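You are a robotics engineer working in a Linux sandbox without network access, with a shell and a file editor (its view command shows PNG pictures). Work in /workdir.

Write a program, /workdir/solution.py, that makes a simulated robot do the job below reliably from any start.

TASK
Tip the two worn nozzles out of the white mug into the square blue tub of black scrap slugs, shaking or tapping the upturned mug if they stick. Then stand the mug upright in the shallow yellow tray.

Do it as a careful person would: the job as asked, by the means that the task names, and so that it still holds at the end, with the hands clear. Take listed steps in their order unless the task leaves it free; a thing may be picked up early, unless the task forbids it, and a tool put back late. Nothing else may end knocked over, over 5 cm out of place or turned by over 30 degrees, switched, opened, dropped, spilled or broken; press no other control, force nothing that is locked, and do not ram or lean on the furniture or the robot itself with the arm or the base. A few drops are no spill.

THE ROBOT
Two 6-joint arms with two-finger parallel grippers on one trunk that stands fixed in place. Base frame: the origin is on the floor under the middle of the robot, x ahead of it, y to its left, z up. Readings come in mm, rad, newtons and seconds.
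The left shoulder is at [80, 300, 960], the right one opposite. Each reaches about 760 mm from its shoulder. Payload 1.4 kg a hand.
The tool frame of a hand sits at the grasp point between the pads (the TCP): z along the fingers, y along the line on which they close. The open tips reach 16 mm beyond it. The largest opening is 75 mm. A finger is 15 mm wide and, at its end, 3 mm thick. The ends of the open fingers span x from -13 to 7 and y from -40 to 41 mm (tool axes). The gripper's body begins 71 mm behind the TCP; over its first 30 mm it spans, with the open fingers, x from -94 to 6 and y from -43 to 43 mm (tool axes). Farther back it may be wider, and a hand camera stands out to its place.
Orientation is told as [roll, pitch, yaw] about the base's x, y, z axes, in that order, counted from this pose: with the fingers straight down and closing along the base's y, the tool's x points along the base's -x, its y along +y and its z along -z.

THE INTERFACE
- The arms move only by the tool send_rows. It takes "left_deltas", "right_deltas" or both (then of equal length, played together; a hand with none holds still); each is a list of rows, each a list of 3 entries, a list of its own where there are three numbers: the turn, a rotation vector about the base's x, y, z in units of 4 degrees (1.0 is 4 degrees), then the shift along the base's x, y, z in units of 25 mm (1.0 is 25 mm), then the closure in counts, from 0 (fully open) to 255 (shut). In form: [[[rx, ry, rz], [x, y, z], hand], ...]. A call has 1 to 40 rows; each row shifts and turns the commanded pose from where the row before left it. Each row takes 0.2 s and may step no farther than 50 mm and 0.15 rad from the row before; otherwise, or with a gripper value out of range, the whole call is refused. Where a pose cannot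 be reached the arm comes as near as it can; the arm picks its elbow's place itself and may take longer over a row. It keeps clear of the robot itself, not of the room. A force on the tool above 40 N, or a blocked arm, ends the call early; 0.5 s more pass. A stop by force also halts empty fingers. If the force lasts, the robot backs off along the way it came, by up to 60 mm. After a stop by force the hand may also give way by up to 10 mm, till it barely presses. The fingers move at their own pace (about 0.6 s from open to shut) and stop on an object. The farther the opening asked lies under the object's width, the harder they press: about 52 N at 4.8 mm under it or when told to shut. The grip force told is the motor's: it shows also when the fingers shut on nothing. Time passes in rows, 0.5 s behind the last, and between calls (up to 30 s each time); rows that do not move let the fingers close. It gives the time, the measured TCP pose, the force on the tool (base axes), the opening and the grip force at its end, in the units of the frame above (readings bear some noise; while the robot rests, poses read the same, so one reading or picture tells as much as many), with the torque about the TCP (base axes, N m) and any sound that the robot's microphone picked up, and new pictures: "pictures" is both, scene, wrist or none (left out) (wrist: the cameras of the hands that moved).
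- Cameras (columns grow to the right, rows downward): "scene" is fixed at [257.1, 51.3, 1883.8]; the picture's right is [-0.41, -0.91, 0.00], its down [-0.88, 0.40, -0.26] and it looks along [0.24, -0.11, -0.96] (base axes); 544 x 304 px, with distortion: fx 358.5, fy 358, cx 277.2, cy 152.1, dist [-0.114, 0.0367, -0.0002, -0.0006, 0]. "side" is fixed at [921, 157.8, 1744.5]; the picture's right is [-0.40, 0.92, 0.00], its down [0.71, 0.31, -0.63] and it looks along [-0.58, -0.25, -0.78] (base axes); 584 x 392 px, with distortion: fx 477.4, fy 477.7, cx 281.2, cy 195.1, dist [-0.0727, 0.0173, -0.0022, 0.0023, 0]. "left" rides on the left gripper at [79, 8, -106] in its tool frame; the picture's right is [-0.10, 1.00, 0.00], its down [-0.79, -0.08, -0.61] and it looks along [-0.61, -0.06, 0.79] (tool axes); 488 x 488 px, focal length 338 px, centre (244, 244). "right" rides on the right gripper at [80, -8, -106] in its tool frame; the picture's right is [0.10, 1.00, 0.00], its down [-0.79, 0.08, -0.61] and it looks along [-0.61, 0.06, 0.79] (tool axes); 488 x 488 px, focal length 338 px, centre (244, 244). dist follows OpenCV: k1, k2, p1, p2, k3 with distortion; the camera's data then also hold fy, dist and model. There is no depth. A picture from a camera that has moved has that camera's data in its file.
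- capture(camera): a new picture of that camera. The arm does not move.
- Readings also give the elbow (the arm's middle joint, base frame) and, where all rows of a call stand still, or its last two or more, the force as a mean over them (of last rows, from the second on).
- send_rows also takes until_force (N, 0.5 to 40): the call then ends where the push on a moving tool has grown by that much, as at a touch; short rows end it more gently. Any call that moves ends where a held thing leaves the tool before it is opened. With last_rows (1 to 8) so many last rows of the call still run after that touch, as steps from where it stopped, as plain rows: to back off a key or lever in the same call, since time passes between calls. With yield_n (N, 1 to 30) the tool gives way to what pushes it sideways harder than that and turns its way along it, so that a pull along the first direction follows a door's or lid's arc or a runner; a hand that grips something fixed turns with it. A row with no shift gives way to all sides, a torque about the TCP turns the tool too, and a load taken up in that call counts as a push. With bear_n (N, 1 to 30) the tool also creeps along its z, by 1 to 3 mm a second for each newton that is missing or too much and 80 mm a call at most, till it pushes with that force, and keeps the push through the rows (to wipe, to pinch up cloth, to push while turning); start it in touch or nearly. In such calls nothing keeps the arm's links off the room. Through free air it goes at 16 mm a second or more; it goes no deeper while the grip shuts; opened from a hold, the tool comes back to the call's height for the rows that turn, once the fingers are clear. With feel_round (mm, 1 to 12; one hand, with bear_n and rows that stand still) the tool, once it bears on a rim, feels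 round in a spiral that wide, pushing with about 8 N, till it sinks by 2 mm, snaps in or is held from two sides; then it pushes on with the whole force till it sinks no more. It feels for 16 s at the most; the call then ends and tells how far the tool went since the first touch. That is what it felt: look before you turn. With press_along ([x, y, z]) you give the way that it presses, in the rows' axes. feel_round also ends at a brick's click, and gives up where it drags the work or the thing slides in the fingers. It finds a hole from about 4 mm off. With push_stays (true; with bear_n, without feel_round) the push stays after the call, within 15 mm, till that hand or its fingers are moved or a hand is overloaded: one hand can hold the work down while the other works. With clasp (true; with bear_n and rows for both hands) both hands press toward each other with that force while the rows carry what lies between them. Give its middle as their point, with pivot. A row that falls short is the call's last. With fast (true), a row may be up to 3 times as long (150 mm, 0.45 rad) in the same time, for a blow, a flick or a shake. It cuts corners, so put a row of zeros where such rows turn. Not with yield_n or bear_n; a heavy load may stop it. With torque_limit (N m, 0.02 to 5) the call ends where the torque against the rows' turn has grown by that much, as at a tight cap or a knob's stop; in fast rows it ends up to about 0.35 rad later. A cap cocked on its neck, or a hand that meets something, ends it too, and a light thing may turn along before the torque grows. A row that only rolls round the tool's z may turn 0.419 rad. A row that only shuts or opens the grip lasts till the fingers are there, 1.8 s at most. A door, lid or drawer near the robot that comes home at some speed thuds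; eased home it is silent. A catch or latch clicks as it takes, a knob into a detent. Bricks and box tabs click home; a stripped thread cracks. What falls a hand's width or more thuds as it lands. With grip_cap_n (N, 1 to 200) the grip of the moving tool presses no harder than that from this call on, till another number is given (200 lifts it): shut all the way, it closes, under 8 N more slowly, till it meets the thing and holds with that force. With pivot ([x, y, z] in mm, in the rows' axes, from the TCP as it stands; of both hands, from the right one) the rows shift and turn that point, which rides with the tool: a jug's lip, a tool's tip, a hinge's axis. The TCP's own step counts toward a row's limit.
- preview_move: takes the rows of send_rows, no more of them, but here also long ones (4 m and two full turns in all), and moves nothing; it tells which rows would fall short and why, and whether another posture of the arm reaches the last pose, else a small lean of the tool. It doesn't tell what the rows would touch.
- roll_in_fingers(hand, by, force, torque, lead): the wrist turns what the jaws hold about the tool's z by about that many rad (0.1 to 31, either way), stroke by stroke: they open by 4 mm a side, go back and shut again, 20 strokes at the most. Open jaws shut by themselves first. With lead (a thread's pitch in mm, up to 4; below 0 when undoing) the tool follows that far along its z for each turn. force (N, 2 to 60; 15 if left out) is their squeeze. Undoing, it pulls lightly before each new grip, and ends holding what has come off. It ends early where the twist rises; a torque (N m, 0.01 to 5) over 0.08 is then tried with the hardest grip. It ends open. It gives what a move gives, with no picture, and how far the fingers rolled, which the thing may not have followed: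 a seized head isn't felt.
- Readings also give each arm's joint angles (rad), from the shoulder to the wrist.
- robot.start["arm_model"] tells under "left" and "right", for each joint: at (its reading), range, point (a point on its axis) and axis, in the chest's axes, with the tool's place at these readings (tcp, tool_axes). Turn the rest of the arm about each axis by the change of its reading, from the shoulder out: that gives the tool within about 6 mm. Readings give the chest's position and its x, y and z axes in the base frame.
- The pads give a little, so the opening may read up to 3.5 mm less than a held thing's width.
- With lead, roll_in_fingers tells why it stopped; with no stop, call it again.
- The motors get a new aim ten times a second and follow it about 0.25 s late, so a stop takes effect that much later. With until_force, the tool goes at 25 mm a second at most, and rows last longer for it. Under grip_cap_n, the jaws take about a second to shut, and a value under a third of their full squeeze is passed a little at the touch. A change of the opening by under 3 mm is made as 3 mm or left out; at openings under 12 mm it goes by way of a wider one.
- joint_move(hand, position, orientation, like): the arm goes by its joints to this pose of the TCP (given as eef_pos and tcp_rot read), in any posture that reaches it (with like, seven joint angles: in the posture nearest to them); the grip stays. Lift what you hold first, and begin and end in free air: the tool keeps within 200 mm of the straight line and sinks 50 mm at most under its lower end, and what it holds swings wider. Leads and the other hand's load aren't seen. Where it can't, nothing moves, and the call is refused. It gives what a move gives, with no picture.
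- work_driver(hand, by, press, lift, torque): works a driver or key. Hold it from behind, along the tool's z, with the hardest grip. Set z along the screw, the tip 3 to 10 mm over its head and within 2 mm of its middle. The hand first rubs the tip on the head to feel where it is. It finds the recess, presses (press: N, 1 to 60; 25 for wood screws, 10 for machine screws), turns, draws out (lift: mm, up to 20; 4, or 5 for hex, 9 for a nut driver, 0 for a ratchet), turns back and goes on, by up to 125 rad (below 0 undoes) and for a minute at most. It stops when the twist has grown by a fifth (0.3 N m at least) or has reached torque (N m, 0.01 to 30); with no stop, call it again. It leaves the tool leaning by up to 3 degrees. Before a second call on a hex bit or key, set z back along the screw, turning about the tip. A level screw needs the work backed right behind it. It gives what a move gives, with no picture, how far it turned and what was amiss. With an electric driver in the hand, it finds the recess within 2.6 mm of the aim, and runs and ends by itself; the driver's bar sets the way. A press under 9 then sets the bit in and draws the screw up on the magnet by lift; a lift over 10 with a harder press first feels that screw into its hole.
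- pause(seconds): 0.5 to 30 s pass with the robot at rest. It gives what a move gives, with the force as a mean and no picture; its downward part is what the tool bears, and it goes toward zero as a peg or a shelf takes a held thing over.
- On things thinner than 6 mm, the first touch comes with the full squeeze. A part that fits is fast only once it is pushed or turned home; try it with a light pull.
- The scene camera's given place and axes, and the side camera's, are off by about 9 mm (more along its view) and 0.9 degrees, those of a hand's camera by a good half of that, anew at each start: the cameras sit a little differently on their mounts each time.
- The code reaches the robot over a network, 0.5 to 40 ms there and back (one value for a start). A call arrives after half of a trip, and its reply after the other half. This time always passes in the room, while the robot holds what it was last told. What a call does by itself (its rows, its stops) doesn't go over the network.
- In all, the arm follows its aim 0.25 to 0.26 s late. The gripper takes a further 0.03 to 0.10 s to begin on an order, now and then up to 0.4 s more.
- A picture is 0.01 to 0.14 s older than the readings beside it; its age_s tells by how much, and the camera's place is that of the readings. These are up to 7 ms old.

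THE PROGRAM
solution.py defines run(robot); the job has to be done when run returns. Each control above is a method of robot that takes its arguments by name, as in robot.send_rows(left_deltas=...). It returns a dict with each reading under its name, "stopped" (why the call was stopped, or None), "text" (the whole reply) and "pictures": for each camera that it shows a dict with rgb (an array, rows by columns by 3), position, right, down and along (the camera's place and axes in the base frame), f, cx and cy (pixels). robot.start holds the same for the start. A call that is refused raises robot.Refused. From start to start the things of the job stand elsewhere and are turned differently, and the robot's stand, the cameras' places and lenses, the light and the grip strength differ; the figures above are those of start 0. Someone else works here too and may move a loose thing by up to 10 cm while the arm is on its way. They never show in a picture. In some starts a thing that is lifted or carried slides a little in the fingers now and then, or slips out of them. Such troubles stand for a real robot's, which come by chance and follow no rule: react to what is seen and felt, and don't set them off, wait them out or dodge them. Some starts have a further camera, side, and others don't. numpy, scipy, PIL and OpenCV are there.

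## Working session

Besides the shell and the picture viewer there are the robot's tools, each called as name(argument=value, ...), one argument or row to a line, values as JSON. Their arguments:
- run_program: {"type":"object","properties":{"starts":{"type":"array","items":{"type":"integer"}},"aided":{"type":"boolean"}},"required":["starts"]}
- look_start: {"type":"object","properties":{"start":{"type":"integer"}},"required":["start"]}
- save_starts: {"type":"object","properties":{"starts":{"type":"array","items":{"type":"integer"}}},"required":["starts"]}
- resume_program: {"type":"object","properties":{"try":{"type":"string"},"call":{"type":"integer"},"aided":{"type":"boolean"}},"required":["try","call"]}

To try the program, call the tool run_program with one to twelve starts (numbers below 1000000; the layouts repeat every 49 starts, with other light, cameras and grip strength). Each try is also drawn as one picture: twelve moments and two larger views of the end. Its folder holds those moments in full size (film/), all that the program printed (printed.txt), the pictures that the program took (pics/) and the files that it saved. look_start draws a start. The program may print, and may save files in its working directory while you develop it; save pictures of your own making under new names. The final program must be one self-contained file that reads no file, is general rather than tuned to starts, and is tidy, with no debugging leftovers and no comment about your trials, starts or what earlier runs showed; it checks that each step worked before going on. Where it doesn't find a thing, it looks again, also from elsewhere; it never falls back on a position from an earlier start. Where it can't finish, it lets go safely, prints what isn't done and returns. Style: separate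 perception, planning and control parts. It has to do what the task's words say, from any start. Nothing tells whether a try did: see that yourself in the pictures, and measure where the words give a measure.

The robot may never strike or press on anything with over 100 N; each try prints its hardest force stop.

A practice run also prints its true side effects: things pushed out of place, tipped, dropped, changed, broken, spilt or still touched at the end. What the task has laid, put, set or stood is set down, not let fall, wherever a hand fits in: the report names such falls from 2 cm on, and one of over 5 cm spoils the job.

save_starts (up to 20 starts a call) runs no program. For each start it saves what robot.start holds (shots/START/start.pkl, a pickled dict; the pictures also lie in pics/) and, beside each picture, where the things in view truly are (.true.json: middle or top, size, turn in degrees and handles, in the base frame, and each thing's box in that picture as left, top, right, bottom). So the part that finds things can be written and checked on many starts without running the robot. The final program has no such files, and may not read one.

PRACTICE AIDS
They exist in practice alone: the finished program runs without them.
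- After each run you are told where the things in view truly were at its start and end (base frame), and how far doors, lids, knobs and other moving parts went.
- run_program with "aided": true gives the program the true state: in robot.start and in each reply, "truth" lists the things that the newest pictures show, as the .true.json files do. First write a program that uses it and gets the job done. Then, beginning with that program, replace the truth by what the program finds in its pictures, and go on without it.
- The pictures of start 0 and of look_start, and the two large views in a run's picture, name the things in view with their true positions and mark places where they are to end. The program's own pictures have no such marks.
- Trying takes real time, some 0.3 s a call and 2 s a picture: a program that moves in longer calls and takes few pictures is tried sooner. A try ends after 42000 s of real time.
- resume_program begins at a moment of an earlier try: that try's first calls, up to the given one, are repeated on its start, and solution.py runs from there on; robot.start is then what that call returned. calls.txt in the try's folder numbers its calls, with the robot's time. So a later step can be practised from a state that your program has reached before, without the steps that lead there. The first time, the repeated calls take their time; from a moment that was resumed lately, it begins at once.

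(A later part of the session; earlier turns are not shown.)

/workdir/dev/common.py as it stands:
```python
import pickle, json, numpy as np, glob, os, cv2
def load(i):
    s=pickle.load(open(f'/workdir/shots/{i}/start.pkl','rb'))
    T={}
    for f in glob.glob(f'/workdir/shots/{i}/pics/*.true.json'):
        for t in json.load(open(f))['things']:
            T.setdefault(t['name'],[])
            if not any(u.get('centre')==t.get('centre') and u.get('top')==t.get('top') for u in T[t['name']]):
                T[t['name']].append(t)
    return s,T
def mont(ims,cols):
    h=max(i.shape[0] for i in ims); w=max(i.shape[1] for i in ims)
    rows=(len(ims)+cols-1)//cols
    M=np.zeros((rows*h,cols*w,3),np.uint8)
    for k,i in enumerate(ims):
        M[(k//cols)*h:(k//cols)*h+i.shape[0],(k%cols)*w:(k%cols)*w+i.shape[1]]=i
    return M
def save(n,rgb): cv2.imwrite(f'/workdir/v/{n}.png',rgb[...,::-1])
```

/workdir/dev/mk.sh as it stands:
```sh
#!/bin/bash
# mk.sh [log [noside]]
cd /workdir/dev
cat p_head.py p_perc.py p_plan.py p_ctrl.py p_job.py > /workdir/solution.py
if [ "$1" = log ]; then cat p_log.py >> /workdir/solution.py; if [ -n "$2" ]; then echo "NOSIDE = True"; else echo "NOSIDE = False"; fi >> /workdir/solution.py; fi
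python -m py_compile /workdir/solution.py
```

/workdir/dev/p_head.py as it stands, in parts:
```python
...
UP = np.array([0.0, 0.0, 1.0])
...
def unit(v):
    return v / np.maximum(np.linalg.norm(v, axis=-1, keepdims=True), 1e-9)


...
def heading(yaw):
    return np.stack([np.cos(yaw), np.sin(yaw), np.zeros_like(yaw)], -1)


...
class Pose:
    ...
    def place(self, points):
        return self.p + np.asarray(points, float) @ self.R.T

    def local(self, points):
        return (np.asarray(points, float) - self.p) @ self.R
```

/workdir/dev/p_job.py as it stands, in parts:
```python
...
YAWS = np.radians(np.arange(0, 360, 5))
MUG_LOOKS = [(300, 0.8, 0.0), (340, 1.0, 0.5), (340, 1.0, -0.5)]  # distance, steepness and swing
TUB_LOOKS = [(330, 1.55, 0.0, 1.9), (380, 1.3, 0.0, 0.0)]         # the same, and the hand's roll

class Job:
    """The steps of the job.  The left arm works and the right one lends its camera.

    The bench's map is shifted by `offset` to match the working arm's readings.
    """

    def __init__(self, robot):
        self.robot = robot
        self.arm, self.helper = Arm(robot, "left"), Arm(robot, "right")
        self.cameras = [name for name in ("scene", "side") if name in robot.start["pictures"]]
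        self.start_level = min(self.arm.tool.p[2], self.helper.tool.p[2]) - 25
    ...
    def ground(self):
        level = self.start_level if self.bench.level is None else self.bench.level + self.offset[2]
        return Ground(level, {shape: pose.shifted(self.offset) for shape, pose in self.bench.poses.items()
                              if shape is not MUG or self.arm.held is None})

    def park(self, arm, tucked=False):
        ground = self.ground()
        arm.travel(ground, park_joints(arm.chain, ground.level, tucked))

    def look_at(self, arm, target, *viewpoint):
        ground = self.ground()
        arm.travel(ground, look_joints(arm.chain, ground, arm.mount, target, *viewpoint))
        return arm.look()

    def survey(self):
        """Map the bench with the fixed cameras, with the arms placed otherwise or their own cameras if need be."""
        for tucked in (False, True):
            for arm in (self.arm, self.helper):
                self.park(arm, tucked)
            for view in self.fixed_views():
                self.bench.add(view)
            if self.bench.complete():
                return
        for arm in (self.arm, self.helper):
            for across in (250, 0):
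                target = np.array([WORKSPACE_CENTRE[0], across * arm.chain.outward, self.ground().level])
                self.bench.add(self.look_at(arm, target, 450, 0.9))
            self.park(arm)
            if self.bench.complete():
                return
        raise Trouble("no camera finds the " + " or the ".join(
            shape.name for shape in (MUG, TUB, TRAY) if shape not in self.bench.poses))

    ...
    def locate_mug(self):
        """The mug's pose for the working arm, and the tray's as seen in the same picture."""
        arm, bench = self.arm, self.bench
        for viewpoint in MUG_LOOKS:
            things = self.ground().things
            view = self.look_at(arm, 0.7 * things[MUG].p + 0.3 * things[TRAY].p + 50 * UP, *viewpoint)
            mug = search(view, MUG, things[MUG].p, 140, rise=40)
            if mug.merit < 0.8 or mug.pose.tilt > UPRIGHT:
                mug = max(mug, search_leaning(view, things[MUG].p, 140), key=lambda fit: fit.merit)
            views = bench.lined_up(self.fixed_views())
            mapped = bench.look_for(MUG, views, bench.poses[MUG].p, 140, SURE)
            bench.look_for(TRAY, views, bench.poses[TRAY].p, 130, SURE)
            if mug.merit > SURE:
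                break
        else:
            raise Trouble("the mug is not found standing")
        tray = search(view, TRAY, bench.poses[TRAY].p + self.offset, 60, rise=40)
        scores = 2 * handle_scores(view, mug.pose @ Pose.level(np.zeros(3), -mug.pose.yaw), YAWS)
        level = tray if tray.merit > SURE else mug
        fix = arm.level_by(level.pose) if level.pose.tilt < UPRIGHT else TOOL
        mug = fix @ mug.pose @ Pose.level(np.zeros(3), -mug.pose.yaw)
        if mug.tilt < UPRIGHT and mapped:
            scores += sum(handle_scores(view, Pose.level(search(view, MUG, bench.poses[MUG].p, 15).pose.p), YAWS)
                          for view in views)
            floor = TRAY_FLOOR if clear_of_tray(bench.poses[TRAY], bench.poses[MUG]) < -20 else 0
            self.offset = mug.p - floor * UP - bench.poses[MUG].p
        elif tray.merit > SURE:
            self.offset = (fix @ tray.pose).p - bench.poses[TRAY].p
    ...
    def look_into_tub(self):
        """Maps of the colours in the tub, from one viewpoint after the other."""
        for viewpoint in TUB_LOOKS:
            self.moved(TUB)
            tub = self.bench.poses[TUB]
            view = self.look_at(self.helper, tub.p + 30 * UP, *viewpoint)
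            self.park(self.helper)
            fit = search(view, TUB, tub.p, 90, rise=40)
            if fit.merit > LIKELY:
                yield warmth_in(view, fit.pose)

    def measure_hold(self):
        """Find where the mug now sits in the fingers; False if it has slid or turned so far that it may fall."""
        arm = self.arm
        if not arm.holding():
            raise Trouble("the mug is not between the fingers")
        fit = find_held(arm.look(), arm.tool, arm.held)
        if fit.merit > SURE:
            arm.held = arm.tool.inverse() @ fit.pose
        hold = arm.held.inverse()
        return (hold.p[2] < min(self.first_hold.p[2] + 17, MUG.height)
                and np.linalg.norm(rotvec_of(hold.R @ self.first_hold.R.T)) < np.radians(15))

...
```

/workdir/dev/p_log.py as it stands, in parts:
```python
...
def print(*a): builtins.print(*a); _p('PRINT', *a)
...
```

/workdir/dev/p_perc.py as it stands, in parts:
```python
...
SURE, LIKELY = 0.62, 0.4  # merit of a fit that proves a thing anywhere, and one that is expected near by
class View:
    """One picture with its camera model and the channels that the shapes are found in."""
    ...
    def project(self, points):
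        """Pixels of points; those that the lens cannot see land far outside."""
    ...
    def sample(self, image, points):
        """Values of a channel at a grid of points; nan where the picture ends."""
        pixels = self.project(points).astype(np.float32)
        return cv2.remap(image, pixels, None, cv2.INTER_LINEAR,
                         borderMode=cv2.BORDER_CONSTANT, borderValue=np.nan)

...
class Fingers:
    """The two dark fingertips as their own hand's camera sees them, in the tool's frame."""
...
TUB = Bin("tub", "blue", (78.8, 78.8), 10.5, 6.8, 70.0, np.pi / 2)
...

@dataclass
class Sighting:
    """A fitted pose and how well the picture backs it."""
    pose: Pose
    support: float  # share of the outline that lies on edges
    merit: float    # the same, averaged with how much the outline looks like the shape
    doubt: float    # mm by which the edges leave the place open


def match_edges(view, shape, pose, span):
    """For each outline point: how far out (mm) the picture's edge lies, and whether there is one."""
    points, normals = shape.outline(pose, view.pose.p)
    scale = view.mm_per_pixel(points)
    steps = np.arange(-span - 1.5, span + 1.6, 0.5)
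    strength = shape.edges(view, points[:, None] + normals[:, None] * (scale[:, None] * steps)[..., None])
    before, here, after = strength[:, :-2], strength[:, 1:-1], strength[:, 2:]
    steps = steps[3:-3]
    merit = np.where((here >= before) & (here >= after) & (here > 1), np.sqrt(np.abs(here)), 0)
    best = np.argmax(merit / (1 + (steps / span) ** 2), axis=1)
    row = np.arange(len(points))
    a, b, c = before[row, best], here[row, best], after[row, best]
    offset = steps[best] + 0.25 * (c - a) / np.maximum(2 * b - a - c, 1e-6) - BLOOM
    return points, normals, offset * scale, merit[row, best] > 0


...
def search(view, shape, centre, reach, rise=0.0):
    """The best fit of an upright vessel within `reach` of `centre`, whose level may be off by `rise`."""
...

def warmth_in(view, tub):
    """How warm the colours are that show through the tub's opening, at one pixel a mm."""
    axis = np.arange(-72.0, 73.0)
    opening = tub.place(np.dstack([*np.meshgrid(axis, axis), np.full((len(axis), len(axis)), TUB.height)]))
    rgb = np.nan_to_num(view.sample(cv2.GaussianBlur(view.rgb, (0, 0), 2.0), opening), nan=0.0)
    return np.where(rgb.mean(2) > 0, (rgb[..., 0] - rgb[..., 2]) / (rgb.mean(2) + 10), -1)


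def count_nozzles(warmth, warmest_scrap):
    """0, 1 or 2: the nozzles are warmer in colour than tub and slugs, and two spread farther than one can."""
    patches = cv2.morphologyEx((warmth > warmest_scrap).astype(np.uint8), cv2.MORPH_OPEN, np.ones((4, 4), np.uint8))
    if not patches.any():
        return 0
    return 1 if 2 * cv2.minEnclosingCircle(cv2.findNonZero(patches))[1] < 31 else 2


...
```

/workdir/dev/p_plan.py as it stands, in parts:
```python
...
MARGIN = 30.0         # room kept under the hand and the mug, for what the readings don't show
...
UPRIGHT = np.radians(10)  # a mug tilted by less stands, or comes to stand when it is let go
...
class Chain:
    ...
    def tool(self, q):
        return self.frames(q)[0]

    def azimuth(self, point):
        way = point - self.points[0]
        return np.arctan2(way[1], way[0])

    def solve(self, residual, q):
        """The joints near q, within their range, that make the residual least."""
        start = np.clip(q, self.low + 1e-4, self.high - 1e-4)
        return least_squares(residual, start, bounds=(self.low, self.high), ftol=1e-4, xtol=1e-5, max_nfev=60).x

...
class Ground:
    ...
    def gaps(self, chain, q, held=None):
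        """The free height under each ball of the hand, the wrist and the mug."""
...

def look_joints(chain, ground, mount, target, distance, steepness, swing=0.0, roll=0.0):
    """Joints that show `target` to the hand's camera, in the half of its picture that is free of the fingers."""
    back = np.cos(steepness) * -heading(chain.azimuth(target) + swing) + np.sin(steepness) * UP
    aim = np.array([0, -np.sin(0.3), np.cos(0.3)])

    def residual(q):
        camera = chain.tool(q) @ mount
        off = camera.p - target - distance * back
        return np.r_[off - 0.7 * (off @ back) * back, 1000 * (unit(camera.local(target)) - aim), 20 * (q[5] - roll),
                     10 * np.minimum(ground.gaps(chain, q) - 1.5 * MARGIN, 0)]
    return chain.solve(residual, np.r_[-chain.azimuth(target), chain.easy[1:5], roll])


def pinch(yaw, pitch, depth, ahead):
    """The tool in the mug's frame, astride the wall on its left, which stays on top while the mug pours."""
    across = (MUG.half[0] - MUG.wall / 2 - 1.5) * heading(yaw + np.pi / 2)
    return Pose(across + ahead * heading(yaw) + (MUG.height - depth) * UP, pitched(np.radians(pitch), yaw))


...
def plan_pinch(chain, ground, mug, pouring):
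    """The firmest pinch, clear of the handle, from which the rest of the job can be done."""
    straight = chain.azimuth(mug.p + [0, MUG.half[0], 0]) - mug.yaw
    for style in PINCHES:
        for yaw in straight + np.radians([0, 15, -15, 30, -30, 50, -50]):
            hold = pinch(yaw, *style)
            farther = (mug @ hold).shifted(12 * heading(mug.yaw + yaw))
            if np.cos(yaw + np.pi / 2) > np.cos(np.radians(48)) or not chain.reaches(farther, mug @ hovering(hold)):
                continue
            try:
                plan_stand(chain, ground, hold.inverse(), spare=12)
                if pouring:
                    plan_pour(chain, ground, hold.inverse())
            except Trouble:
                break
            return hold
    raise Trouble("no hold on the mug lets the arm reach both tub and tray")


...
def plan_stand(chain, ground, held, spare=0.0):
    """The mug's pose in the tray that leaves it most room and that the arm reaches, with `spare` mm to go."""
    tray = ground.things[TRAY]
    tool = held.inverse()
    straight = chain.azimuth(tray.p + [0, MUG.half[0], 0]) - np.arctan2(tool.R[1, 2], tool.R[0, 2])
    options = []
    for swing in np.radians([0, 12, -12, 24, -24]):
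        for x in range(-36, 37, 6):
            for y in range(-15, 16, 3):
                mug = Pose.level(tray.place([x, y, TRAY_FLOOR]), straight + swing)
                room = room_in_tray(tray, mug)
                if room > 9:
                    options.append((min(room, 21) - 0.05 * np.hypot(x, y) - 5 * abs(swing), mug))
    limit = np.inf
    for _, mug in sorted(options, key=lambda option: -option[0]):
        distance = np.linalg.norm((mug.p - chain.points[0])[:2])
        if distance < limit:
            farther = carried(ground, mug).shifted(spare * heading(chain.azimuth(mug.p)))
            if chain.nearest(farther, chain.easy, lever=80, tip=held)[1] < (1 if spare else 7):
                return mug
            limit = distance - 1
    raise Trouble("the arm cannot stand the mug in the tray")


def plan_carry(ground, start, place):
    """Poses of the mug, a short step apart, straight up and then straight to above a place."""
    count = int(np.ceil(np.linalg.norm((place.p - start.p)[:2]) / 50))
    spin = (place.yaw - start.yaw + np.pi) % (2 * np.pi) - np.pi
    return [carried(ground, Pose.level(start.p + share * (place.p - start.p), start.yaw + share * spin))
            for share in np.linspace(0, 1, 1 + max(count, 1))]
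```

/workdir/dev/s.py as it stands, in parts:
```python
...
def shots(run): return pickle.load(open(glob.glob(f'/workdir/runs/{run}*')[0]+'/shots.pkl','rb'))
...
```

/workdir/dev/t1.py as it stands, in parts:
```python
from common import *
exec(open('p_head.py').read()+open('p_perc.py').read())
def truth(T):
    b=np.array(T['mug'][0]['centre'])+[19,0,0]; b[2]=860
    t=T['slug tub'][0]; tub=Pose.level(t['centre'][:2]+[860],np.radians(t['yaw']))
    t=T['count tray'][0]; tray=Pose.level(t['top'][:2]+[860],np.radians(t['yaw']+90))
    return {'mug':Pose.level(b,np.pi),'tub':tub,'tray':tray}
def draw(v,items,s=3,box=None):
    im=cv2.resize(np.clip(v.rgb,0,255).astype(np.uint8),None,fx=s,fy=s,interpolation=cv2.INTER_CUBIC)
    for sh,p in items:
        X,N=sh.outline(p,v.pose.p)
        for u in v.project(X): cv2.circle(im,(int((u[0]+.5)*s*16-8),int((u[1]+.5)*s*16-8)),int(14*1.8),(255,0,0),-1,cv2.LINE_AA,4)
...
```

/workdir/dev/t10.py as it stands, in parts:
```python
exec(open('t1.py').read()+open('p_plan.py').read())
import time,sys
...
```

run_program(
  starts=[0,1,3,10],
  aided=true,
)

```text
start 0: the program ran to its end; ended at 110 s after 71 calls; force stops 0; side effects: none; picture: runs/021_start0/film.png
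truly, at the start (base frame, mm): mug middle [502.0, 170.0, 907.0], turned 180.0 degrees; slug tub middle [558.0, -151.0, 895.0], turned 79.0 degrees; flush nozzle middle [535.0, 170.0, 877.0], turned -90.0 degrees; flush nozzle middle [505.0, 170.0, 877.0], turned -90.0 degrees; count tray top [531.0, 41.0, 864.0], turned -91.0 degrees; round slug middle [537.0, -173.0, 871.0], turned -176.0 degrees; hexagon slug middle [563.0, -196.0, 871.0], turned -106.0 degrees; star slug middle [518.0, -145.0, 871.0], turned -104.0 degrees; square slug middle [566.0, -151.0, 871.0], turned -117.0 degrees; spline slug middle [591.0, -178.0, 885.0], turned 140.0 degrees; clover slug middle [593.0, -178.0, 871.0], turned 147.0 degrees; oval slug middle [546.0, -120.0, 871.0], turned -14.0 degrees; wire cutter three length handwheel middle [327.0, 90.0, 787.0], turned to 0.0 degrees (shut 0.0, open 360.0); cross slug middle [602.0, -145.0, 871.0], turned -8.0 degrees; round slug middle [581.0, -114.0, 871.0], turned 14.0 degrees; counting tray middle [531.0, 41.0, 875.0], turned -91.0 degrees
truly, at the end (base frame, mm): mug middle [509.0, 62.0, 911.0], turned 139.0 degrees; slug tub middle [558.0, -151.0, 895.0], turned 79.0 degrees; flush nozzle middle [530.0, -204.0, 874.0], turned -72.0 degrees; flush nozzle middle [518.0, -90.0, 873.0], turned 156.0 degrees; count tray top [531.0, 41.0, 864.0], turned -91.0 degrees; round slug middle [537.0, -173.0, 871.0], turned -176.0 degrees; hexagon slug middle [563.0, -196.0, 871.0], turned -106.0 degrees; star slug middle [518.0, -145.0, 871.0], turned -104.0 degrees; spline slug middle [591.0, -178.0, 885.0], turned 140.0 degrees; clover slug middle [593.0, -178.0, 871.0], turned 147.0 degrees; square slug middle [566.0, -151.0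, 871.0], turned -118.0 degrees
truly, parts that move: wire cutter three length handwheel turns from 0 (shut) to 360 (open) degrees: 0 at the start, 0 to 0 on the way, 0 at the end; wire cutter three toggle clamp turns from 0 (shut) to 72 (open) degrees: -0 at the start, -0 to -0 on the way, -0 at the end; wire cutter three clamp arm turns from 0 (shut) to 72 (open) degrees: 1 at the start, 1 to 1 on the way, 1 at the end; wire cutter three clamp pad slides from 0 (shut) to 2 (open) mm: -0 at the start, -0 to -0 on the way, -0 at the end
Done: both nozzles are in the tub and the mug stands in the tray.

start 1: the program ran to its end; ended at 102 s after 66 calls; force stops 0; side effects: none; picture: runs/021_start1/film.png
truly, at the start (base frame, mm): mug middle [502.0, 204.0, 907.0], turned 180.0 degrees; slug tub middle [466.0, -114.0, 895.0], turned -56.0 degrees; flush nozzle middle [535.0, 204.0, 877.0], turned -90.0 degrees; flush nozzle middle [505.0, 204.0, 877.0], turned -90.0 degrees; count tray top [520.0, 69.0, 864.0], turned -90.0 degrees; cross slug middle [439.0, -149.0, 871.0], turned -143.0 degrees; round slug middle [475.0, -157.0, 871.0], turned -121.0 degrees; spline slug middle [424.0, -118.0, 885.0], turned 4.0 degrees; square slug middle [461.0, -120.0, 871.0], turned 107.0 degrees; oval slug middle [496.0, -128.0, 871.0], turned -150.0 degrees; hexagon slug middle [431.0, -85.0, 871.0], turned 118.0 degrees; round slug middle [466.0, -84.0, 871.0], turned 49.0 degrees; star slug middle [499.0, -91.0, 871.0], turned 121.0 degrees; counting tray middle [520.0, 69.0, 875.0], turned -90.0 degrees; wire cutter three length handwheel middle [327.0, 40.0, 787.0], turned to 0.0 degrees (shut 0.0, open 360.0); shop rag middle [650.0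, -410.0, 687.0], its own corners [[563.0, -331.0, 686.0], [562.0, -491.0, 686.0], [739.0, -499.0, 686.0], [738.0, -322.0, 686.0]], 99% lying open
truly, at the end (base frame, mm): mug middle [500.0, 81.0, 911.0], turned 161.0 degrees; slug tub middle [466.0, -114.0, 895.0], turned -56.0 degrees; flush nozzle middle [473.0, -51.0, 873.0], turned -83.0 degrees; flush nozzle middle [505.0, -64.0, 880.0], turned -126.0 degrees; cross slug middle [439.0, -149.0, 871.0], turned -143.0 degrees; round slug middle [475.0, -157.0, 871.0], turned -121.0 degrees; spline slug middle [424.0, -118.0, 885.0], turned 4.0 degrees; square slug middle [461.0, -120.0, 871.0], turned 107.0 degrees; oval slug middle [496.0, -128.0, 871.0], turned -150.0 degrees; hexagon slug middle [431.0, -85.0, 871.0], turned 118.0 degrees; round slug middle [466.0, -84.0, 871.0], turned 49.0 degrees; star slug middle [499.0, -91.0, 871.0], turned 121.0 degrees
truly, parts that move: wire cutter three length handwheel turns from 0 (shut) to 360 (open) degrees: 0 at the start, 0 to 0 on the way, 0 at the end; wire cutter three toggle clamp turns from 0 (shut) to 72 (open) degrees: -0 at the start, -0 to -0 on the way, -0 at the end; wire cutter three clamp arm turns from 0 (shut) to 72 (open) degrees: 1 at the start, 1 to 1 on the way, 1 at the end; wire cutter three clamp pad slides from 0 (shut) to 2 (open) mm: -0 at the start, -0 to -0 on the way, -0 at the end
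Done: both nozzles are in the tub and the mug stands in the tray.

start 3: the program ran to its end; ended at 143 s after 92 calls; force stops 0; side effects: none; picture: runs/021_start3/film.png
truly, at the start (base frame, mm): mug middle [502.0, 255.0, 907.0], turned 180.0 degrees; slug tub middle [490.0, -174.0, 895.0], turned 76.0 degrees; flush nozzle middle [535.0, 255.0, 877.0], turned -90.0 degrees; flush nozzle middle [505.0, 255.0, 877.0], turned -90.0 degrees; count tray top [520.0, 120.0, 864.0], turned -90.0 degrees; round slug middle [468.0, -194.0, 871.0], turned -179.0 degrees; star slug middle [451.0, -166.0, 871.0], turned -107.0 degrees; hexagon slug middle [492.0, -220.0, 871.0], turned -109.0 degrees; square slug middle [498.0, -174.0, 871.0], turned -121.0 degrees; oval slug middle [480.0, -142.0, 871.0], turned -17.0 degrees; spline slug middle [521.0, -203.0, 885.0], turned 137.0 degrees; cross slug middle [535.0, -170.0, 871.0], turned -11.0 degrees; round slug middle [515.0, -138.0, 871.0], turned 11.0 degrees; wire cutter three length handwheel middle [327.0, 40.0, 787.0], turned to 0.0 degrees (shut 0.0, open 360.0); counting tray middle [520.0, 120.0, 875.0], turned -90.0 degrees; shop rag middle [650.0, -410.0, 687.0], its own corners [[563.0, -331.0, 686.0], [562.0, -491.0, 686.0], [739.0, -499.0, 686.0], [738.0, -322.0, 686.0]], 99% lying open
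truly, at the end (base frame, mm): mug middle [509.0, 131.0, 911.0], turned 164.0 degrees; slug tub middle [490.0, -174.0, 895.0], turned 76.0 degrees; flush nozzle middle [482.0, -111.0, 873.0], turned 76.0 degrees; flush nozzle middle [437.0, -144.0, 877.0], turned 61.0 degrees; count tray top [520.0, 121.0, 864.0], turned -90.0 degrees; hexagon slug middle [492.0, -220.0, 871.0], turned -109.0 degrees; round slug middle [468.0, -194.0, 871.0], turned -179.0 degrees; star slug middle [451.0, -166.0, 871.0], turned -107.0 degrees; spline slug middle [521.0, -203.0, 885.0], turned 137.0 degrees; clover slug middle [523.0, -203.0, 871.0], turned 143.0 degrees; square slug middle [498.0, -174.0, 871.0], turned -121.0 degrees; oval slug middle [480.0, -142.0, 871.0], turned -17.0 degrees; cross slug middle [535.0, -170.0, 871.0], turned -11.0 degrees; round slug middle [515.0, -138.0, 871.0], turned 11.0 degrees; counting tray middle [520.0, 121.0, 875.0], turned -90.0 degrees
truly, parts that move: wire cutter three length handwheel turns from 0 (shut) to 360 (open) degrees: 0 at the start, 0 to 0 on the way, -0 at the end; wire cutter three toggle clamp turns from 0 (shut) to 72 (open) degrees: -0 at the start, -0 to -0 on the way, -0 at the end; wire cutter three clamp arm turns from 0 (shut) to 72 (open) degrees: 1 at the start, 1 to 1 on the way, 1 at the end; wire cutter three clamp pad slides from 0 (shut) to 2 (open) mm: -0 at the start, -0 to -0 on the way, -0 at the end
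Starting afresh: the left arm did not finish a move: stopped in row 6 (left hand): the held thing left the tool; the commanded pose is now the measured one
Done: both nozzles are in the tub and the mug stands in the tray.

start 10: the program ran to its end; ended at 132 s after 91 calls; force stops 0; side effects: none; picture: runs/021_start10/film.png
truly, at the start (base frame, mm): mug middle [452.0, 340.0, 907.0], turned 180.0 degrees; slug tub middle [486.0, 24.0, 895.0], turned -36.0 degrees; flush nozzle middle [485.0, 340.0, 877.0], turned -90.0 degrees; flush nozzle middle [455.0, 340.0, 877.0], turned -90.0 degrees; count tray top [470.0, 205.0, 864.0], turned -90.0 degrees; shop rag middle [600.0, -360.0, 687.0], its own corners [[513.0, -281.0, 686.0], [512.0, -441.0, 686.0], [689.0, -449.0, 686.0], [688.0, -272.0, 686.0]], 99% lying open; cross slug middle [472.0, -19.0, 871.0], turned -123.0 degrees; round slug middle [509.0, -13.0, 871.0], turned -101.0 degrees; spline slug middle [448.0, 6.0, 885.0], turned 24.0 degrees; square slug middle [483.0, 17.0, 871.0], turned 127.0 degrees; hexagon slug middle [443.0, 39.0, 871.0], turned 138.0 degrees; oval slug middle [519.0, 21.0, 871.0], turned -130.0 degrees; round slug middle [476.0, 52.0, 871.0], turned 69.0 degrees; star slug middle [509.0, 57.0, 871.0], turned 141.0 degrees; wire cutter three length handwheel middle [277.0, 90.0, 787.0], turned to 0.0 degrees (shut 0.0, open 360.0); wire cutter three wire speed switch middle [503.0, 793.0, 599.0], turned to 60.0 degrees (shut 0.0, open 60.0)
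truly, at the end (base frame, mm): mug middle [452.0, 215.0, 911.0], turned 166.0 degrees; slug tub middle [486.0, 24.0, 895.0], turned -36.0 degrees; flush nozzle middle [460.0, 80.0, 873.0], turned 172.0 degrees; flush nozzle middle [474.0, 105.0, 874.0], turned 58.0 degrees; count tray top [470.0, 205.0, 864.0], turned -90.0 degrees; counting tray middle [470.0, 205.0, 875.0], turned -90.0 degrees
truly, parts that move: wire cutter three length handwheel turns from 0 (shut) to 360 (open) degrees: 0 at the start, 0 to 0 on the way, 0 at the end; wire cutter three wire speed switch turns from 0 (shut) to 60 (open) degrees: 60 at the start, 60 to 60 on the way, 60 at the end; wire cutter three toggle clamp turns from 0 (shut) to 72 (open) degrees: -0 at the start, -0 to -0 on the way, -0 at the end; wire cutter three clamp arm turns from 0 (shut) to 72 (open) degrees: 1 at the start, 1 to 1 on the way, 1 at the end
Starting afresh: the mug has slid in the fingers
Done: both nozzles are in the tub and the mug stands in the tray.
```

```bash
cd /workdir/runs; grep -v "cap#.*side\|search s" 021_start3/dbg.txt | sed 's/ noz [^|]*//; s/pick_up>//; s/measure_hold/mh/; s/ F\[[^]]*\]//; s/  */ /g' | cut -c1-150 | sed -n '8,112p'
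```

```text
 cap#4 right look_into_tub mug [521,255,860] y180 t0
 21.4 r look_into_tub>park n20 at[301,-448,1064] e[1,1,-2][0,0,-0] g74.9 
 search right tub [486,-169,856] y78 t0.3 sup0.71 mer0.71 d1.0
 24.6 l locate_mug n12 at[430,215,1077] e[-4,2,1][-0,-0,0] g74.9 
 cap#5 left locate_mug mug [521,255,860] y180 t0
 search left mug [518,255,869] y-0 t0.5 sup0.87 mer0.91 d1.2
 cap#6 scene locate_mug mug [521,255,860] y180 t0
 search left tray [520,123,864] y-180 t3.1 sup0.93 mer0.93 d1.6
 plan_pinch pitch 60 mug [509,248,864] y180 t3
 28.6 l pick_up n7 at[494,290,1029] e[-1,2,3][0,-0,-0] g46.0 
 cap#8 left track_mug mug [521,255,860] y180 t0
 track left mug [515,252,864] y-180 t2.2 sup0.91 mer0.94 d0.7
 30.2 l pick_up n5 at[519,294,1001] e[-4,0,1][0,0,0] g46.0 
 31.6 l pick_up n4 at[524,294,1001] e[1,0,1][0,-0,0] g46.0 
 cap#9 left track_mug mug [521,255,860] y180 t0
 track left mug [520,258,862] y180 t0.3 sup0.90 mer0.86 d0.4
 34.0 l pick_up n9 at[528,292,932] e[4,-1,6][-0,-0,0] g46.0 
 35.4 l pick_up n4 at[524,293,922] e[0,0,-4][-0,0,0] g46.0 
 36.7 l pick_up n4 at[524,293,922] e[0,0,-4][-0,0,0] g46.0 
 38.1 l pick_up n4 at[524,293,921] e[-0,0,-4][-0,0,0] g46.0 
 39.8 l pick_up n4 at[522,293,921] e[-2,0,-5][-0,1,-0] g9.4 
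 cap#10 left mh mug [519,258,862] y178 t4| think [519,258,862] t0
 find_held depth 35 moved [5,-1,2] rot [3,-2,-2] sup0.87 mer0.88 at [522,256,863] t3 off [-10,18,-5]
 41.7 l pick_up n6 at[524,292,922] e[-0,-1,-3][-0,0,-0] g9.4 
 plan_stand [529,124,866] room 23
 43.5 l pour>carry n6 at[525,290,974] e[-0,1,2][-0,-1,0] g8.6 
 cap#11 left pour>carry>mh mug [527,257,910] y179 t4| think [524,255,914] t1
 find_held depth 33 moved [7,-1,-2] rot [3,-6,-2] sup0.83 mer0.86 at [532,254,912] t5 off [-10,18,-5]
 45.5 l pour>carry n6 at[529,247,978] e[1,1,5][-0,-1,1] g8.1 
 cap#12 left pour>carry>mh mug [529,214,912] y174 t3| think [528,212,916] t1
 find_held depth 32 moved [8,-0,-4] rot [3,-10,-1] sup0.77 mer0.81 at [534,212,915] t5 off [-10,18,-5]
 47.4 l pour>carry n6 at[533,203,979] e[1,0,4][-0,-1,0] g8.1 
 cap#13 left pour>carry>mh mug [529,171,914] y168 t0| think [530,168,916] t1
 find_held depth 31 moved [8,-0,-4] rot [3,-9,-1] sup0.89 mer0.90 at [530,168,916] t1 off [-10,18,-5]
 49.9 l pour>carry n6 at[544,162,992] e[6,3,17][-1,-3,1] g0.0 stopped in row 6 (left hand): the held thing left the tool; the commanded pose is now th
PRINT Starting afresh: the left arm did not finish a move: stopped in row 6 (left hand): the held thing left the tool; the commanded pose is now the m
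 51.2 l let_go>release n4 at[544,162,992] e[-0,-0,-0][0,0,0] g45.0 
 53.4 l let_go>release n8 at[544,163,1035] e[-0,1,1][-0,-0,0] g45.0 
 54.7 r let_go>park n4 at[301,-448,1060] e[1,2,-2][1,0,-0] g74.9 
 58.5 l let_go>park n16 at[300,450,1060] e[0,-0,-1][-0,1,-0] g45.0 
 61.9 l locate_mug n14 at[438,153,1072] e[-3,1,1][-1,-0,-0] g45.0 
 cap#14 left locate_mug mug [543,143,864] y171 t0
 search left mug [535,144,870] y0 t0.6 sup0.98 mer0.97 d1.3
 cap#15 scene locate_mug mug [543,143,864] y171 t0
 search left tray [516,120,863] y180 t1.6 sup0.61 mer0.61 d1.5
 plan_pinch pitch 60 mug [537,143,871] y170 t0
 65.9 l pick_up n7 at[521,182,1034] e[-4,-1,1][0,0,-0] g45.0 
 cap#17 left track_mug mug [543,143,864] y171 t0
 track left mug [542,145,867] y170 t0.7 sup0.95 mer0.96 d0.7
 67.7 l pick_up n6 at[551,178,1006] e[-2,-2,2][0,-0,-0] g45.0 
 69.1 l pick_up n4 at[552,178,1004] e[-1,-2,0][0,-0,0] g45.0 
 cap#18 left track_mug mug [543,143,864] y171 t0
 track left mug [542,146,866] y170 t0.4 sup0.91 mer0.87 d0.4
 71.5 l pick_up n9 at[555,178,924] e[1,-1,-6][0,1,0] g45.0 
 72.9 l pick_up n4 at[553,179,923] e[-1,-0,-7][0,1,0] g45.0 
 74.2 l pick_up n4 at[553,178,929] e[-0,-0,-1][0,1,0] g45.0 
 76.0 l pick_up n4 at[554,179,931] e[1,0,1][0,1,0] g8.6 
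 cap#19 left mh mug [545,145,866] y173 t3| think [541,145,866] t0
 find_held depth 30 moved [3,-1,-3] rot [2,-2,-1] sup0.76 mer0.81 at [547,142,868] t3 off [-11,15,-4]
 77.9 l pick_up n6 at[556,178,933] e[2,-0,3][-0,0,-0] g8.6 
 plan_stand [528,122,866] room 23
 79.9 l pour>carry n7 at[559,176,989] e[1,1,12][-1,-1,0] g8.6 
 81.2 l pour>carry n4 at[557,176,977] e[-0,1,0][-0,-0,0] g8.6 
 cap#20 left pour>carry>mh mug [548,146,910] y173 t1| think [549,142,913] t1
 find_held depth 30 moved [3,-1,-4] rot [3,-1,-2] sup0.85 mer0.87 at [549,141,912] t1 off [-11,15,-4]
 83.2 l pour>carry n6 at[541,155,972] e[1,0,-5][-0,0,1] g8.6 
 cap#21 left pour>carry>mh mug [528,126,904] y167 t0| think [529,122,907] t0
 find_held depth 30 moved [4,-1,-4] rot [3,-1,-1] sup0.85 mer0.86 at [529,122,907] t0 off [-11,15,-4]
 cap#22 scene pour>moved mug [528,126,904] y167 t0| think [529,122,907] t0
 plan_pour [42,47,58,-2,64,-49] [40,62,72,-83,45,-113]
 89.6 l pour n25 at[549,-188,1066] e[1,2,13][-1,-1,1] g6.5 
 cap#24 left pour>mh mug [536,-223,956] y66 t62| think [560,-232,1008] t56
 find_held depth 12 moved [-2,0,-21] rot [4,-12,1] sup0.83 mer0.82 at [562,-255,1007] t63 off [-11,15,-4]
 cap#25 scene pour>moved mug [536,-223,956] y66 t62| think [562,-255,1007] t63
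 plan_pour [43,41,59,12,67,-59] [41,59,80,-83,48,-113]
 98.9 l pour n39 at[480,-177,1095] e[-2,-2,6][0,-0,-0] g6.0 ['heard: thud']
104.7 l pour n26 at[526,-178,1053] e[3,-3,-11][0,-0,-0] g6.0 
 cap#27 left pour>mh mug [517,-204,936] y67 t53| think [539,-233,982] t55
 find_held depth 6 moved [-4,1,-26] rot [3,-9,-0] sup0.90 mer0.90 at [543,-235,978] t54 off [-11,15,-4]
 plan_stand [528,122,866] room 23
110.8 l pour>over_tray n26 at[540,154,996] e[1,-3,-5][-0,0,-1] g6.0 
 cap#28 left pour>over_tray>mh mug [527,120,904] y164 t1| think [528,119,907] t0
 find_held depth 6 moved [-4,1,-26] rot [3,-9,-0] sup0.86 mer0.88 at [528,119,907] t0 off [-11,15,-4]
 cap#29 scene count>look_into_tub>moved mug [527,120,904] y164 t1| think [528,119,907] t0
115.9 r count>look_into_tub n20 at[488,-223,1055] e[-0,-2,-1][-0,-0,-0] g74.9 
 cap#31 right count>look_into_tub mug [527,120,904] y164 t1| think [528,119,907] t0
120.6 r count>look_into_tub>park n20 at[302,-447,1059] e[2,3,-3][1,1,-0] g74.9 
 search right tub [487,-169,857] y77 t0.4 sup0.73 mer0.72 d0.9
 count_nozzles 2 thr 0.00 area 398
 plan_stand [528,122,866] room 23
122.2 l stand>carry n4 at[540,153,1005] e[-0,-1,4][-0,-1,0] g6.0 
 cap#32 left stand>carry>mh mug [528,120,914] y164 t0| think [529,117,916] t1
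 find_held depth 6 moved [-4,1,-26] rot [3,-9,0] sup0.90 mer0.89 at [530,118,916] t1 off [-11,15,-4]
123.8 l stand>carry n4 at[540,154,999] e[1,-3,-2][-0,-0,-1] g6.0 
 cap#33 left stand>carry>mh mug [527,120,908] y164 t1| think [529,119,910] t0
 find_held depth 6 moved [-4,1,-26] rot [3,-9,0] sup0.84 mer0.86 at [529,119,910] t0 off [-11,15,-4]
 cap#34 scene stand>moved mug [527,120,908] y164 t1| think [529,119,910] t0
126.7 l stand>lower n9 at[539,154,965] e[0,-3,-4][0,0,-1] g6.0 
128.1 l stand>lower n4 at[539,156,965] e[1,-1,-4][0,0,-1] g6.0 
129.4 l stand>lower n4 at[540,157,970] e[1,-1,1][0,0,-1] g6.0 
 cap#36 left stand>lower>mh mug [527,122,880] y165 t1| think [529,121,881] t0
 find_held depth 6 moved [-4,1,-26] rot [3,-9,0] sup0.88 mer0.88 at [529,121,881] t0 off [-11,15,-4]
132.0 l stand>lower n9 at[537,158,958] e[-2,1,5][0,0,-0] g5.7 
133.7 l stand>release n4 at[537,158,958] e[-1,1,5][0,0,-0] g45.8 
136.5 l stand>release n11 at[537,158,1031] e[-1,-1,-3][-0,0,0] g45.8 
```

View /workdir/runs/021_start3/film.png

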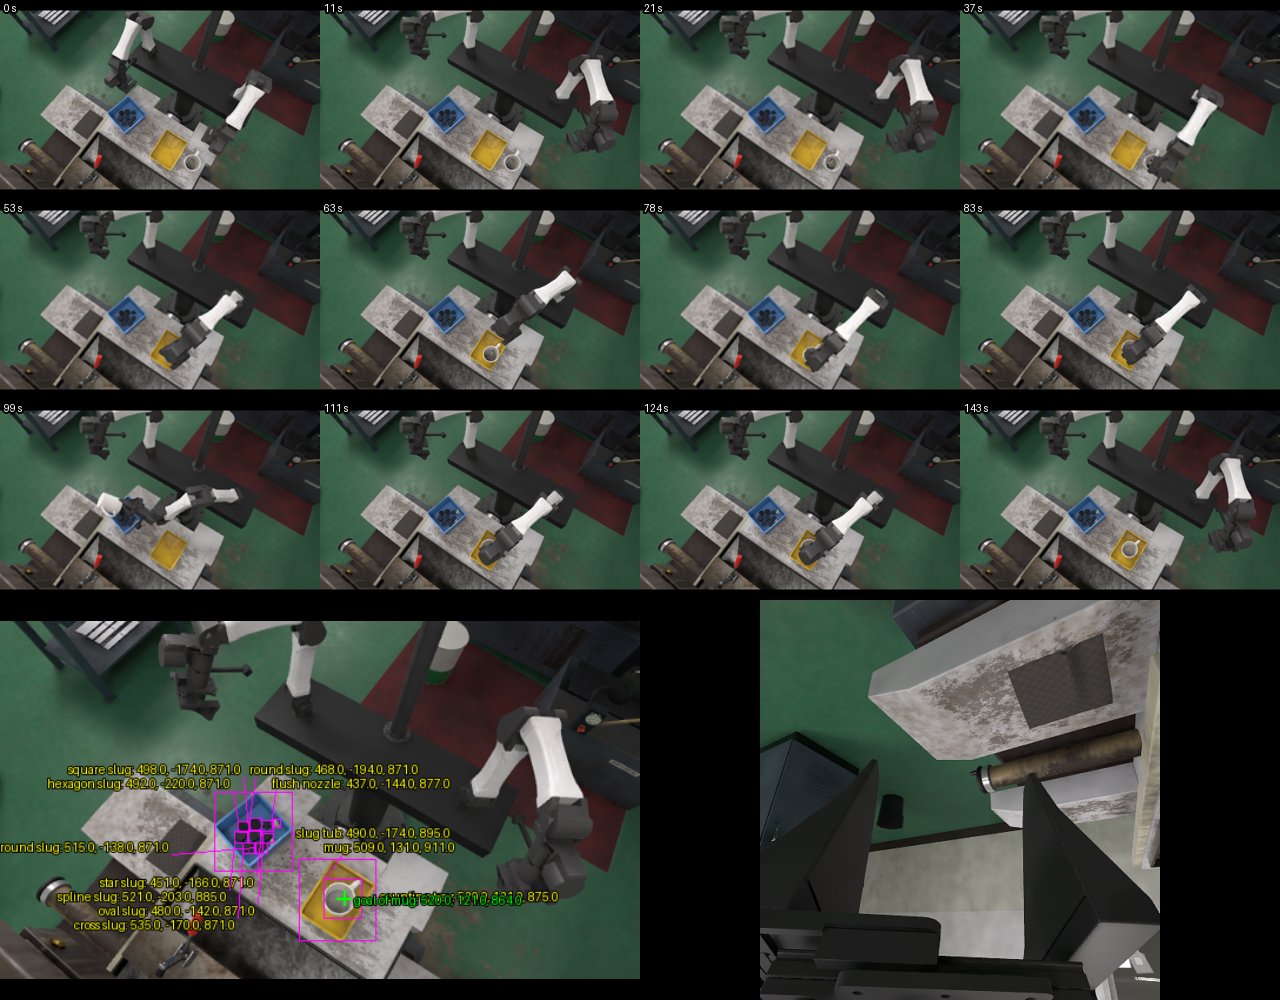

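```bash
cd /workdir/dev; cat > l.sh <<'E'
#!/bin/bash
# l.sh RUN from to : compact log between clock times
awk -v a=$2 -v b=$3 '/^ *[0-9]+\.[0-9] [lr] /{t=$1+0} t>=a&&t<=b' /workdir/runs/$1/dbg.txt | grep -v "cap#.*side\|search s" | sed 's/ noz [^|]*//; s/| think.*//; s/measure_hold/mh/; s/ F\[[^]]*\]//; s/ off \[.*//; s/  */ /g' | cut -c1-140
E
chmod +x l.sh; ./l.sh 021_start10 38 66
cat > t17.py <<'E'
exec(open('t1.py').read())
import sys
ims=[]
for d in sorted(sum((glob.glob(f'/workdir/runs/{r}*') for r in sys.argv[1:]),[])):
    S=pickle.load(open(d+'/shots.pkl','rb')); R=[s for s in S if s['name']=='right']; thr=None
    for s in R:
        v=View('right',s['pic']); v.pose=Pose(*s['tool'])@Pose(*s['mount'])
        f=search(v,TUB,s['bench']['tub'][0],90,rise=40); w=warmth_in(v,f.pose)
        if thr is None: thr=np.percentile(w,99.5)+.03; continue
        m=np.clip((w-thr)*800+128,0,255).astype(np.uint8); m=np.dstack([m,m,m]); m[w>thr]=m[w>thr]*[1,.4,.4]
        im=cv2.resize(s['pic']['rgb'],(290,290),interpolation=cv2.INTER_AREA); ims+=[im,cv2.resize(m,(290,290))]
save('m',mont(ims,4))
E
python t17.py 021
```

```text
 39.7 l pour>carry n6 at[475,373,971] e[0,0,-3][-0,-1,0] g4.8 
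 cap#11 left pour>carry>mh mug [486,339,874] y-168 t2
 find_held depth -3 moved [-8,6,-35] rot [0,-4,-1] sup0.87 mer0.91 at [493,337,872] t3
PRINT Starting afresh: the mug has slid in the fingers
 cap#12 left let_go>put_back>mh mug [486,339,874] y-168 t2
 find_held depth -3 moved [-8,6,-35] rot [0,-4,-1] sup0.86 mer0.90 at [493,337,871] t3
 41.6 l let_go>put_back>lower n5 at[481,375,970] e[1,-1,-1][-0,-1,-0] g4.8 
 cap#13 left let_go>put_back>lower>mh mug [489,338,874] y-168 t1
 find_held depth -3 moved [-8,6,-35] rot [0,-5,-0] sup0.86 mer0.89 at [495,336,872] t1
 44.1 l let_go>put_back>lower n9 at[478,376,957] e[-3,-0,2][0,0,-0] g4.4 
 45.6 l let_go>release n4 at[479,376,954] e[-1,-0,-1][0,-0,-0] g45.2 
 48.0 l let_go>release n9 at[479,375,1032] e[-0,-1,1][0,-0,-0] g45.2 
 49.3 r let_go>park n4 at[301,-450,1058] e[1,0,-1][0,0,0] g75.1 
 51.8 l let_go>park n10 at[304,451,1059] e[4,1,-0][0,0,-0] g45.2 
 54.2 l locate_mug n9 at[391,293,1062] e[-0,1,1][-0,-0,0] g45.2 
 cap#14 left locate_mug mug [486,339,860] y-171 t0
 search left mug [479,333,862] y0 t0.7 sup0.98 mer0.97 d1.3
 cap#15 scene locate_mug mug [486,339,860] y-171 t0
 search left tray [474,202,856] y-0 t1.0 sup0.93 mer0.87 d1.3
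 plan_pinch pitch 60 mug [483,331,863] y-170 t1
 58.2 l pick_up n7 at[454,363,1028] e[-1,-1,4][1,-0,-0] g45.2 
 cap#17 left pick_up>track_mug mug [486,339,860] y-171 t0
 track left mug [488,337,861] y-170 t0.7 sup0.96 mer0.95 d0.7
 60.1 l pick_up n6 at[481,372,998] e[-3,-1,0][0,0,0] g45.2 
 61.4 l pick_up n4 at[483,373,998] e[-1,-1,0][0,0,0] g45.2 
 cap#18 left pick_up>track_mug mug [486,339,860] y-171 t0
 track left mug [489,338,859] y-170 t0.5 sup0.93 mer0.86 d0.5
 63.9 l pick_up n9 at[489,374,928] e[4,1,5][0,-0,0] g45.2 
 65.2 l pick_up n4 at[486,373,921] e[0,-0,-2][0,-0,0] g45.2 
```

View /workdir/v/m.png

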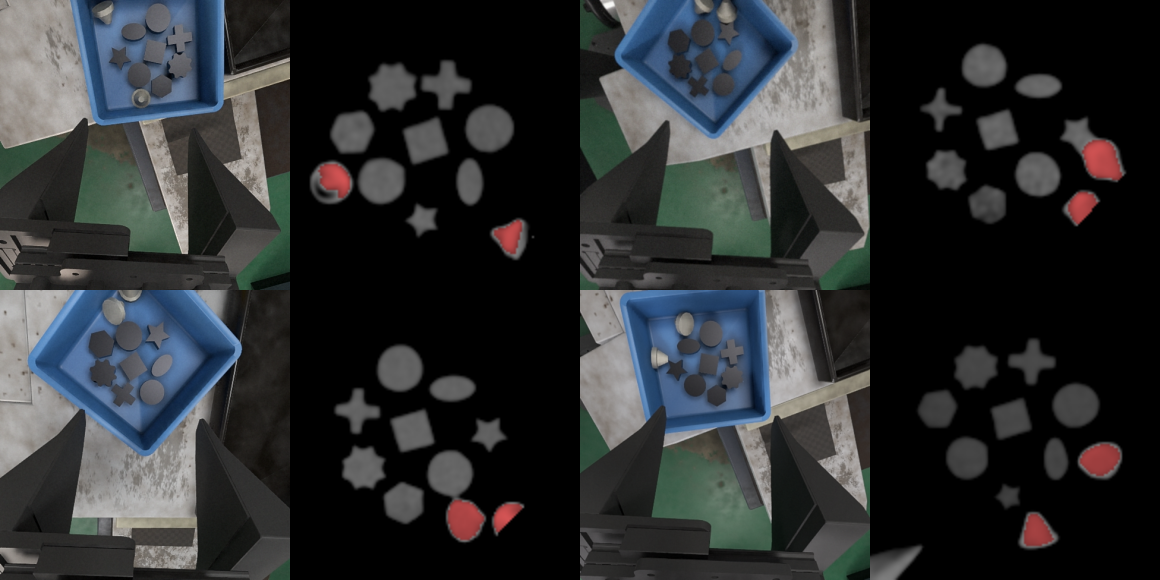

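```bash
cd /workdir/dev && python - <<'E'
s=open('p_perc.py').read()
a=s.index('def warmth_in('); b=s.index('def count_nozzles(')
s=s[:a]+'''def warmth_in(view, tub, fingers):
    """How warm the colours are that show through the tub's opening, at one pixel a mm, but for the fingers."""
    red, green, blue = cv2.split(cv2.GaussianBlur(view.rgb, (0, 0), 2.0))
    warmth = (red - blue) / ((red + green + blue) / 3 + 10)
    for finger in np.split(fingers, 2):
        hull = cv2.convexHull(view.project(finger).astype(np.int32))
        cv2.polylines(cv2.fillPoly(warmth, [hull], -1.0), [hull], True, -1.0, thickness=20)
    axis = np.arange(-72.0, 73.0)
    opening = tub.place(np.dstack([*np.meshgrid(axis, axis), np.full((len(axis), len(axis)), TUB.height)]))
    return np.nan_to_num(view.sample(warmth, opening), nan=-1.0)


'''+s[b:]
open('p_perc.py','w').write(s)
s=open('p_plan.py').read()
a=s.index('def look_joints('); b=s.index('def pinch(')
s=s[:a]+'''@dataclass
class Viewpoint:
    distance: float
    steepness: float
    swing: float = 0.0  # round the target, from the side of the arm's shoulder
    roll: float = 0.0   # of the hand
    aside: float = 0.3  # of the target from the picture's middle, away from the fingers


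def look_joints(chain, ground, mount, target, viewpoint):
    """Joints that show `target` to the hand's camera."""
    back = (np.sin(viewpoint.steepness) * UP
            - np.cos(viewpoint.steepness) * heading(chain.azimuth(target) + viewpoint.swing))
    aim = np.array([0, -np.sin(viewpoint.aside), np.cos(viewpoint.aside)])

    def residual(q):
        camera = chain.tool(q) @ mount
        off = camera.p - target - viewpoint.distance * back
        return np.r_[off - 0.6 * (off @ back) * back, 1000 * (unit(camera.local(target)) - aim),
                     20 * (q[5] - viewpoint.roll), 10 * np.minimum(ground.gaps(chain, q) - 1.5 * MARGIN, 0)]
    return chain.solve(residual, np.r_[-chain.azimuth(target), chain.easy[1:5], viewpoint.roll])


'''+s[b:]
s=s.replace("[1] < (1 if spare else 7):","[1] < (2.5 if spare else 7):").replace("spare=12)","spare=8)")
s=s.replace('''    count = int(np.ceil(np.linalg.norm((place.p - start.p)[:2]) / 50))''','''    count = 1 + int((np.linalg.norm((place.p - start.p)[:2]) + 40) / 50)''').replace("np.linspace(0, 1, 1 + max(count, 1))]","np.linspace(1, 0, count)[::-1]]")
open('p_plan.py','w').write(s)
s=open('p_job.py').read()
a=s.index('MUG_LOOKS ='); b=s.index('\n\nclass Job')
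s=s[:a]+'''BENCH_LOOK = Viewpoint(450, 0.9)
MUG_LOOKS = [Viewpoint(300, 0.8), Viewpoint(340, 1.0, swing=0.5), Viewpoint(340, 1.0, swing=-0.5)]
TUB_LOOKS = [Viewpoint(340, 1.55, roll=1.9, aside=0.2), Viewpoint(400, 1.3, aside=0.25)]
'''+s[b:]
s=s.replace("target, *viewpoint)","target, viewpoint)").replace("UP, *viewpoint)","UP, viewpoint)").replace("target, 450, 0.9)","target, BENCH_LOOK)")
s=s.replace('''        level = tray if tray.merit > SURE else mug
''','''        level = mug if mug.pose.tilt < UPRIGHT or tray.merit < SURE else tray
''')
s=s.replace('''            self.park(self.helper)
            fit = search(view, TUB, tub.p, 90, rise=40)
            if fit.merit > LIKELY:
                yield warmth_in(view, fit.pose)''','''            fingers = self.helper.tool.place(Fingers(self.helper.gap).points)
            self.park(self.helper)
            fit = search(view, TUB, tub.p, 90, rise=40)
            if fit.merit > LIKELY:
                yield warmth_in(view, fit.pose, fingers)''')
open('p_job.py','w').write(s)
E
sed -i 's/w=warmth_in(v,f.pose)/w=warmth_in(v,f.pose,Pose(*s["tool"]).place(Fingers(s["gap"]).points))/' t17.py; python t17.py 021; python t10.py "[2,25,29,30,33,38,39]"; ./mk.sh log
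cat > sum.py <<'E'
import sys,glob,re,pickle
for d in sorted(sum((glob.glob(f'/workdir/runs/{r}*') for r in sys.argv[1:]),[])):
    L=open(d+'/dbg.txt').read().split('\n'); o=[]; last=None
    for l in L:
        if m:=re.search(r'plan_pinch pitch (\d+).* t(\d+)',l): o.append(f'P{m[1]}'+(f'/t{m[2]}' if int(m[2])>4 else '')); last=None
        if m:=re.search(r'find_held depth (-?\d+).*rot \[-?\d+,(-?\d+),.*mer([\d.]+)',l):
            k=(int(m[1]),int(m[2]))
            if float(m[3])<.7: o.append(f'?{k[0]},{k[1]}m{m[3]}')
            elif not last or abs(k[0]-last[0])+abs(k[1]-last[1])>2: o.append(f'{k[0]},{k[1]}'); last=k
        if 'plan_pour' in l and (not o or o[-1]!='|'): o.append('|')
        if m:=re.search(r'count_nozzles (\d).*area (\d+)',l): o.append(f'N{m[1]}({m[2]})')
        if l.startswith('PRINT') and 'Done' not in l: o.append('<'+l[6:].replace('Starting afresh: ','').replace('the left arm did not finish a move: ','')[:62]+'>')
        if 'Error' in l: o.append(l)
        if 'search_leaning' in l: o.append('lean')
        if 'out of reach' in l and 'PRINT' not in l: o.append('short')
    print(d.split('/')[-1],' '.join(o))
E
python sum.py 021
```

```text
2 p55 room23 tilt135 lip [30. 59. 97.] miss [53.  9.  5.  2.] jump7 maxtilt55 gap26 1.1s
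25 p55 room23 tilt135 lip [29. 59. 97.] miss [53.  8.  4.  2.] jump6 maxtilt55 gap13 1.2s
29 p55 room23 tilt135 lip [29. 59. 97.] miss [49.  7.  3.  1.] jump6 maxtilt55 gap13 1.1s
30 p50 room23 tilt135 lip [29. 59. 91.] miss [48.  8.  4.  2.] jump6 maxtilt55 gap12 1.3s
33 p45 room23 tilt135 lip [31. 59. 88.] miss [50. 11.  5.  2.] jump6 maxtilt55 gap12 1.2s
38 p50 room23 tilt135 lip [30. 58. 94.] miss [59. 13.  7.  2.] jump7 maxtilt55 gap22 1.4s
39 p55 room23 tilt135 lip [32. 51. 82.] miss [48.  7.  3.  1.] jump6 maxtilt55 gap27 1.2s
021_start0 P60 34,-1 32,-5 | 24,-6 | 22,-9 N2(331)
021_start1 P60 35,-1 | ?35,-1m0.68 | ?35,-2m0.64 N2(442)
021_start10 P60 30,-2 -3,-4 <the mug has slid in the fingers> P60 32,-1 30,-4 | 24,-6 N2(380)
021_start3 P60 35,-2 33,-6 32,-10 <stopped in row 6 (left hand): the held thing left the tool; th> P60 30,-2 | 12,-12 | 6,-9 N2(398)
```

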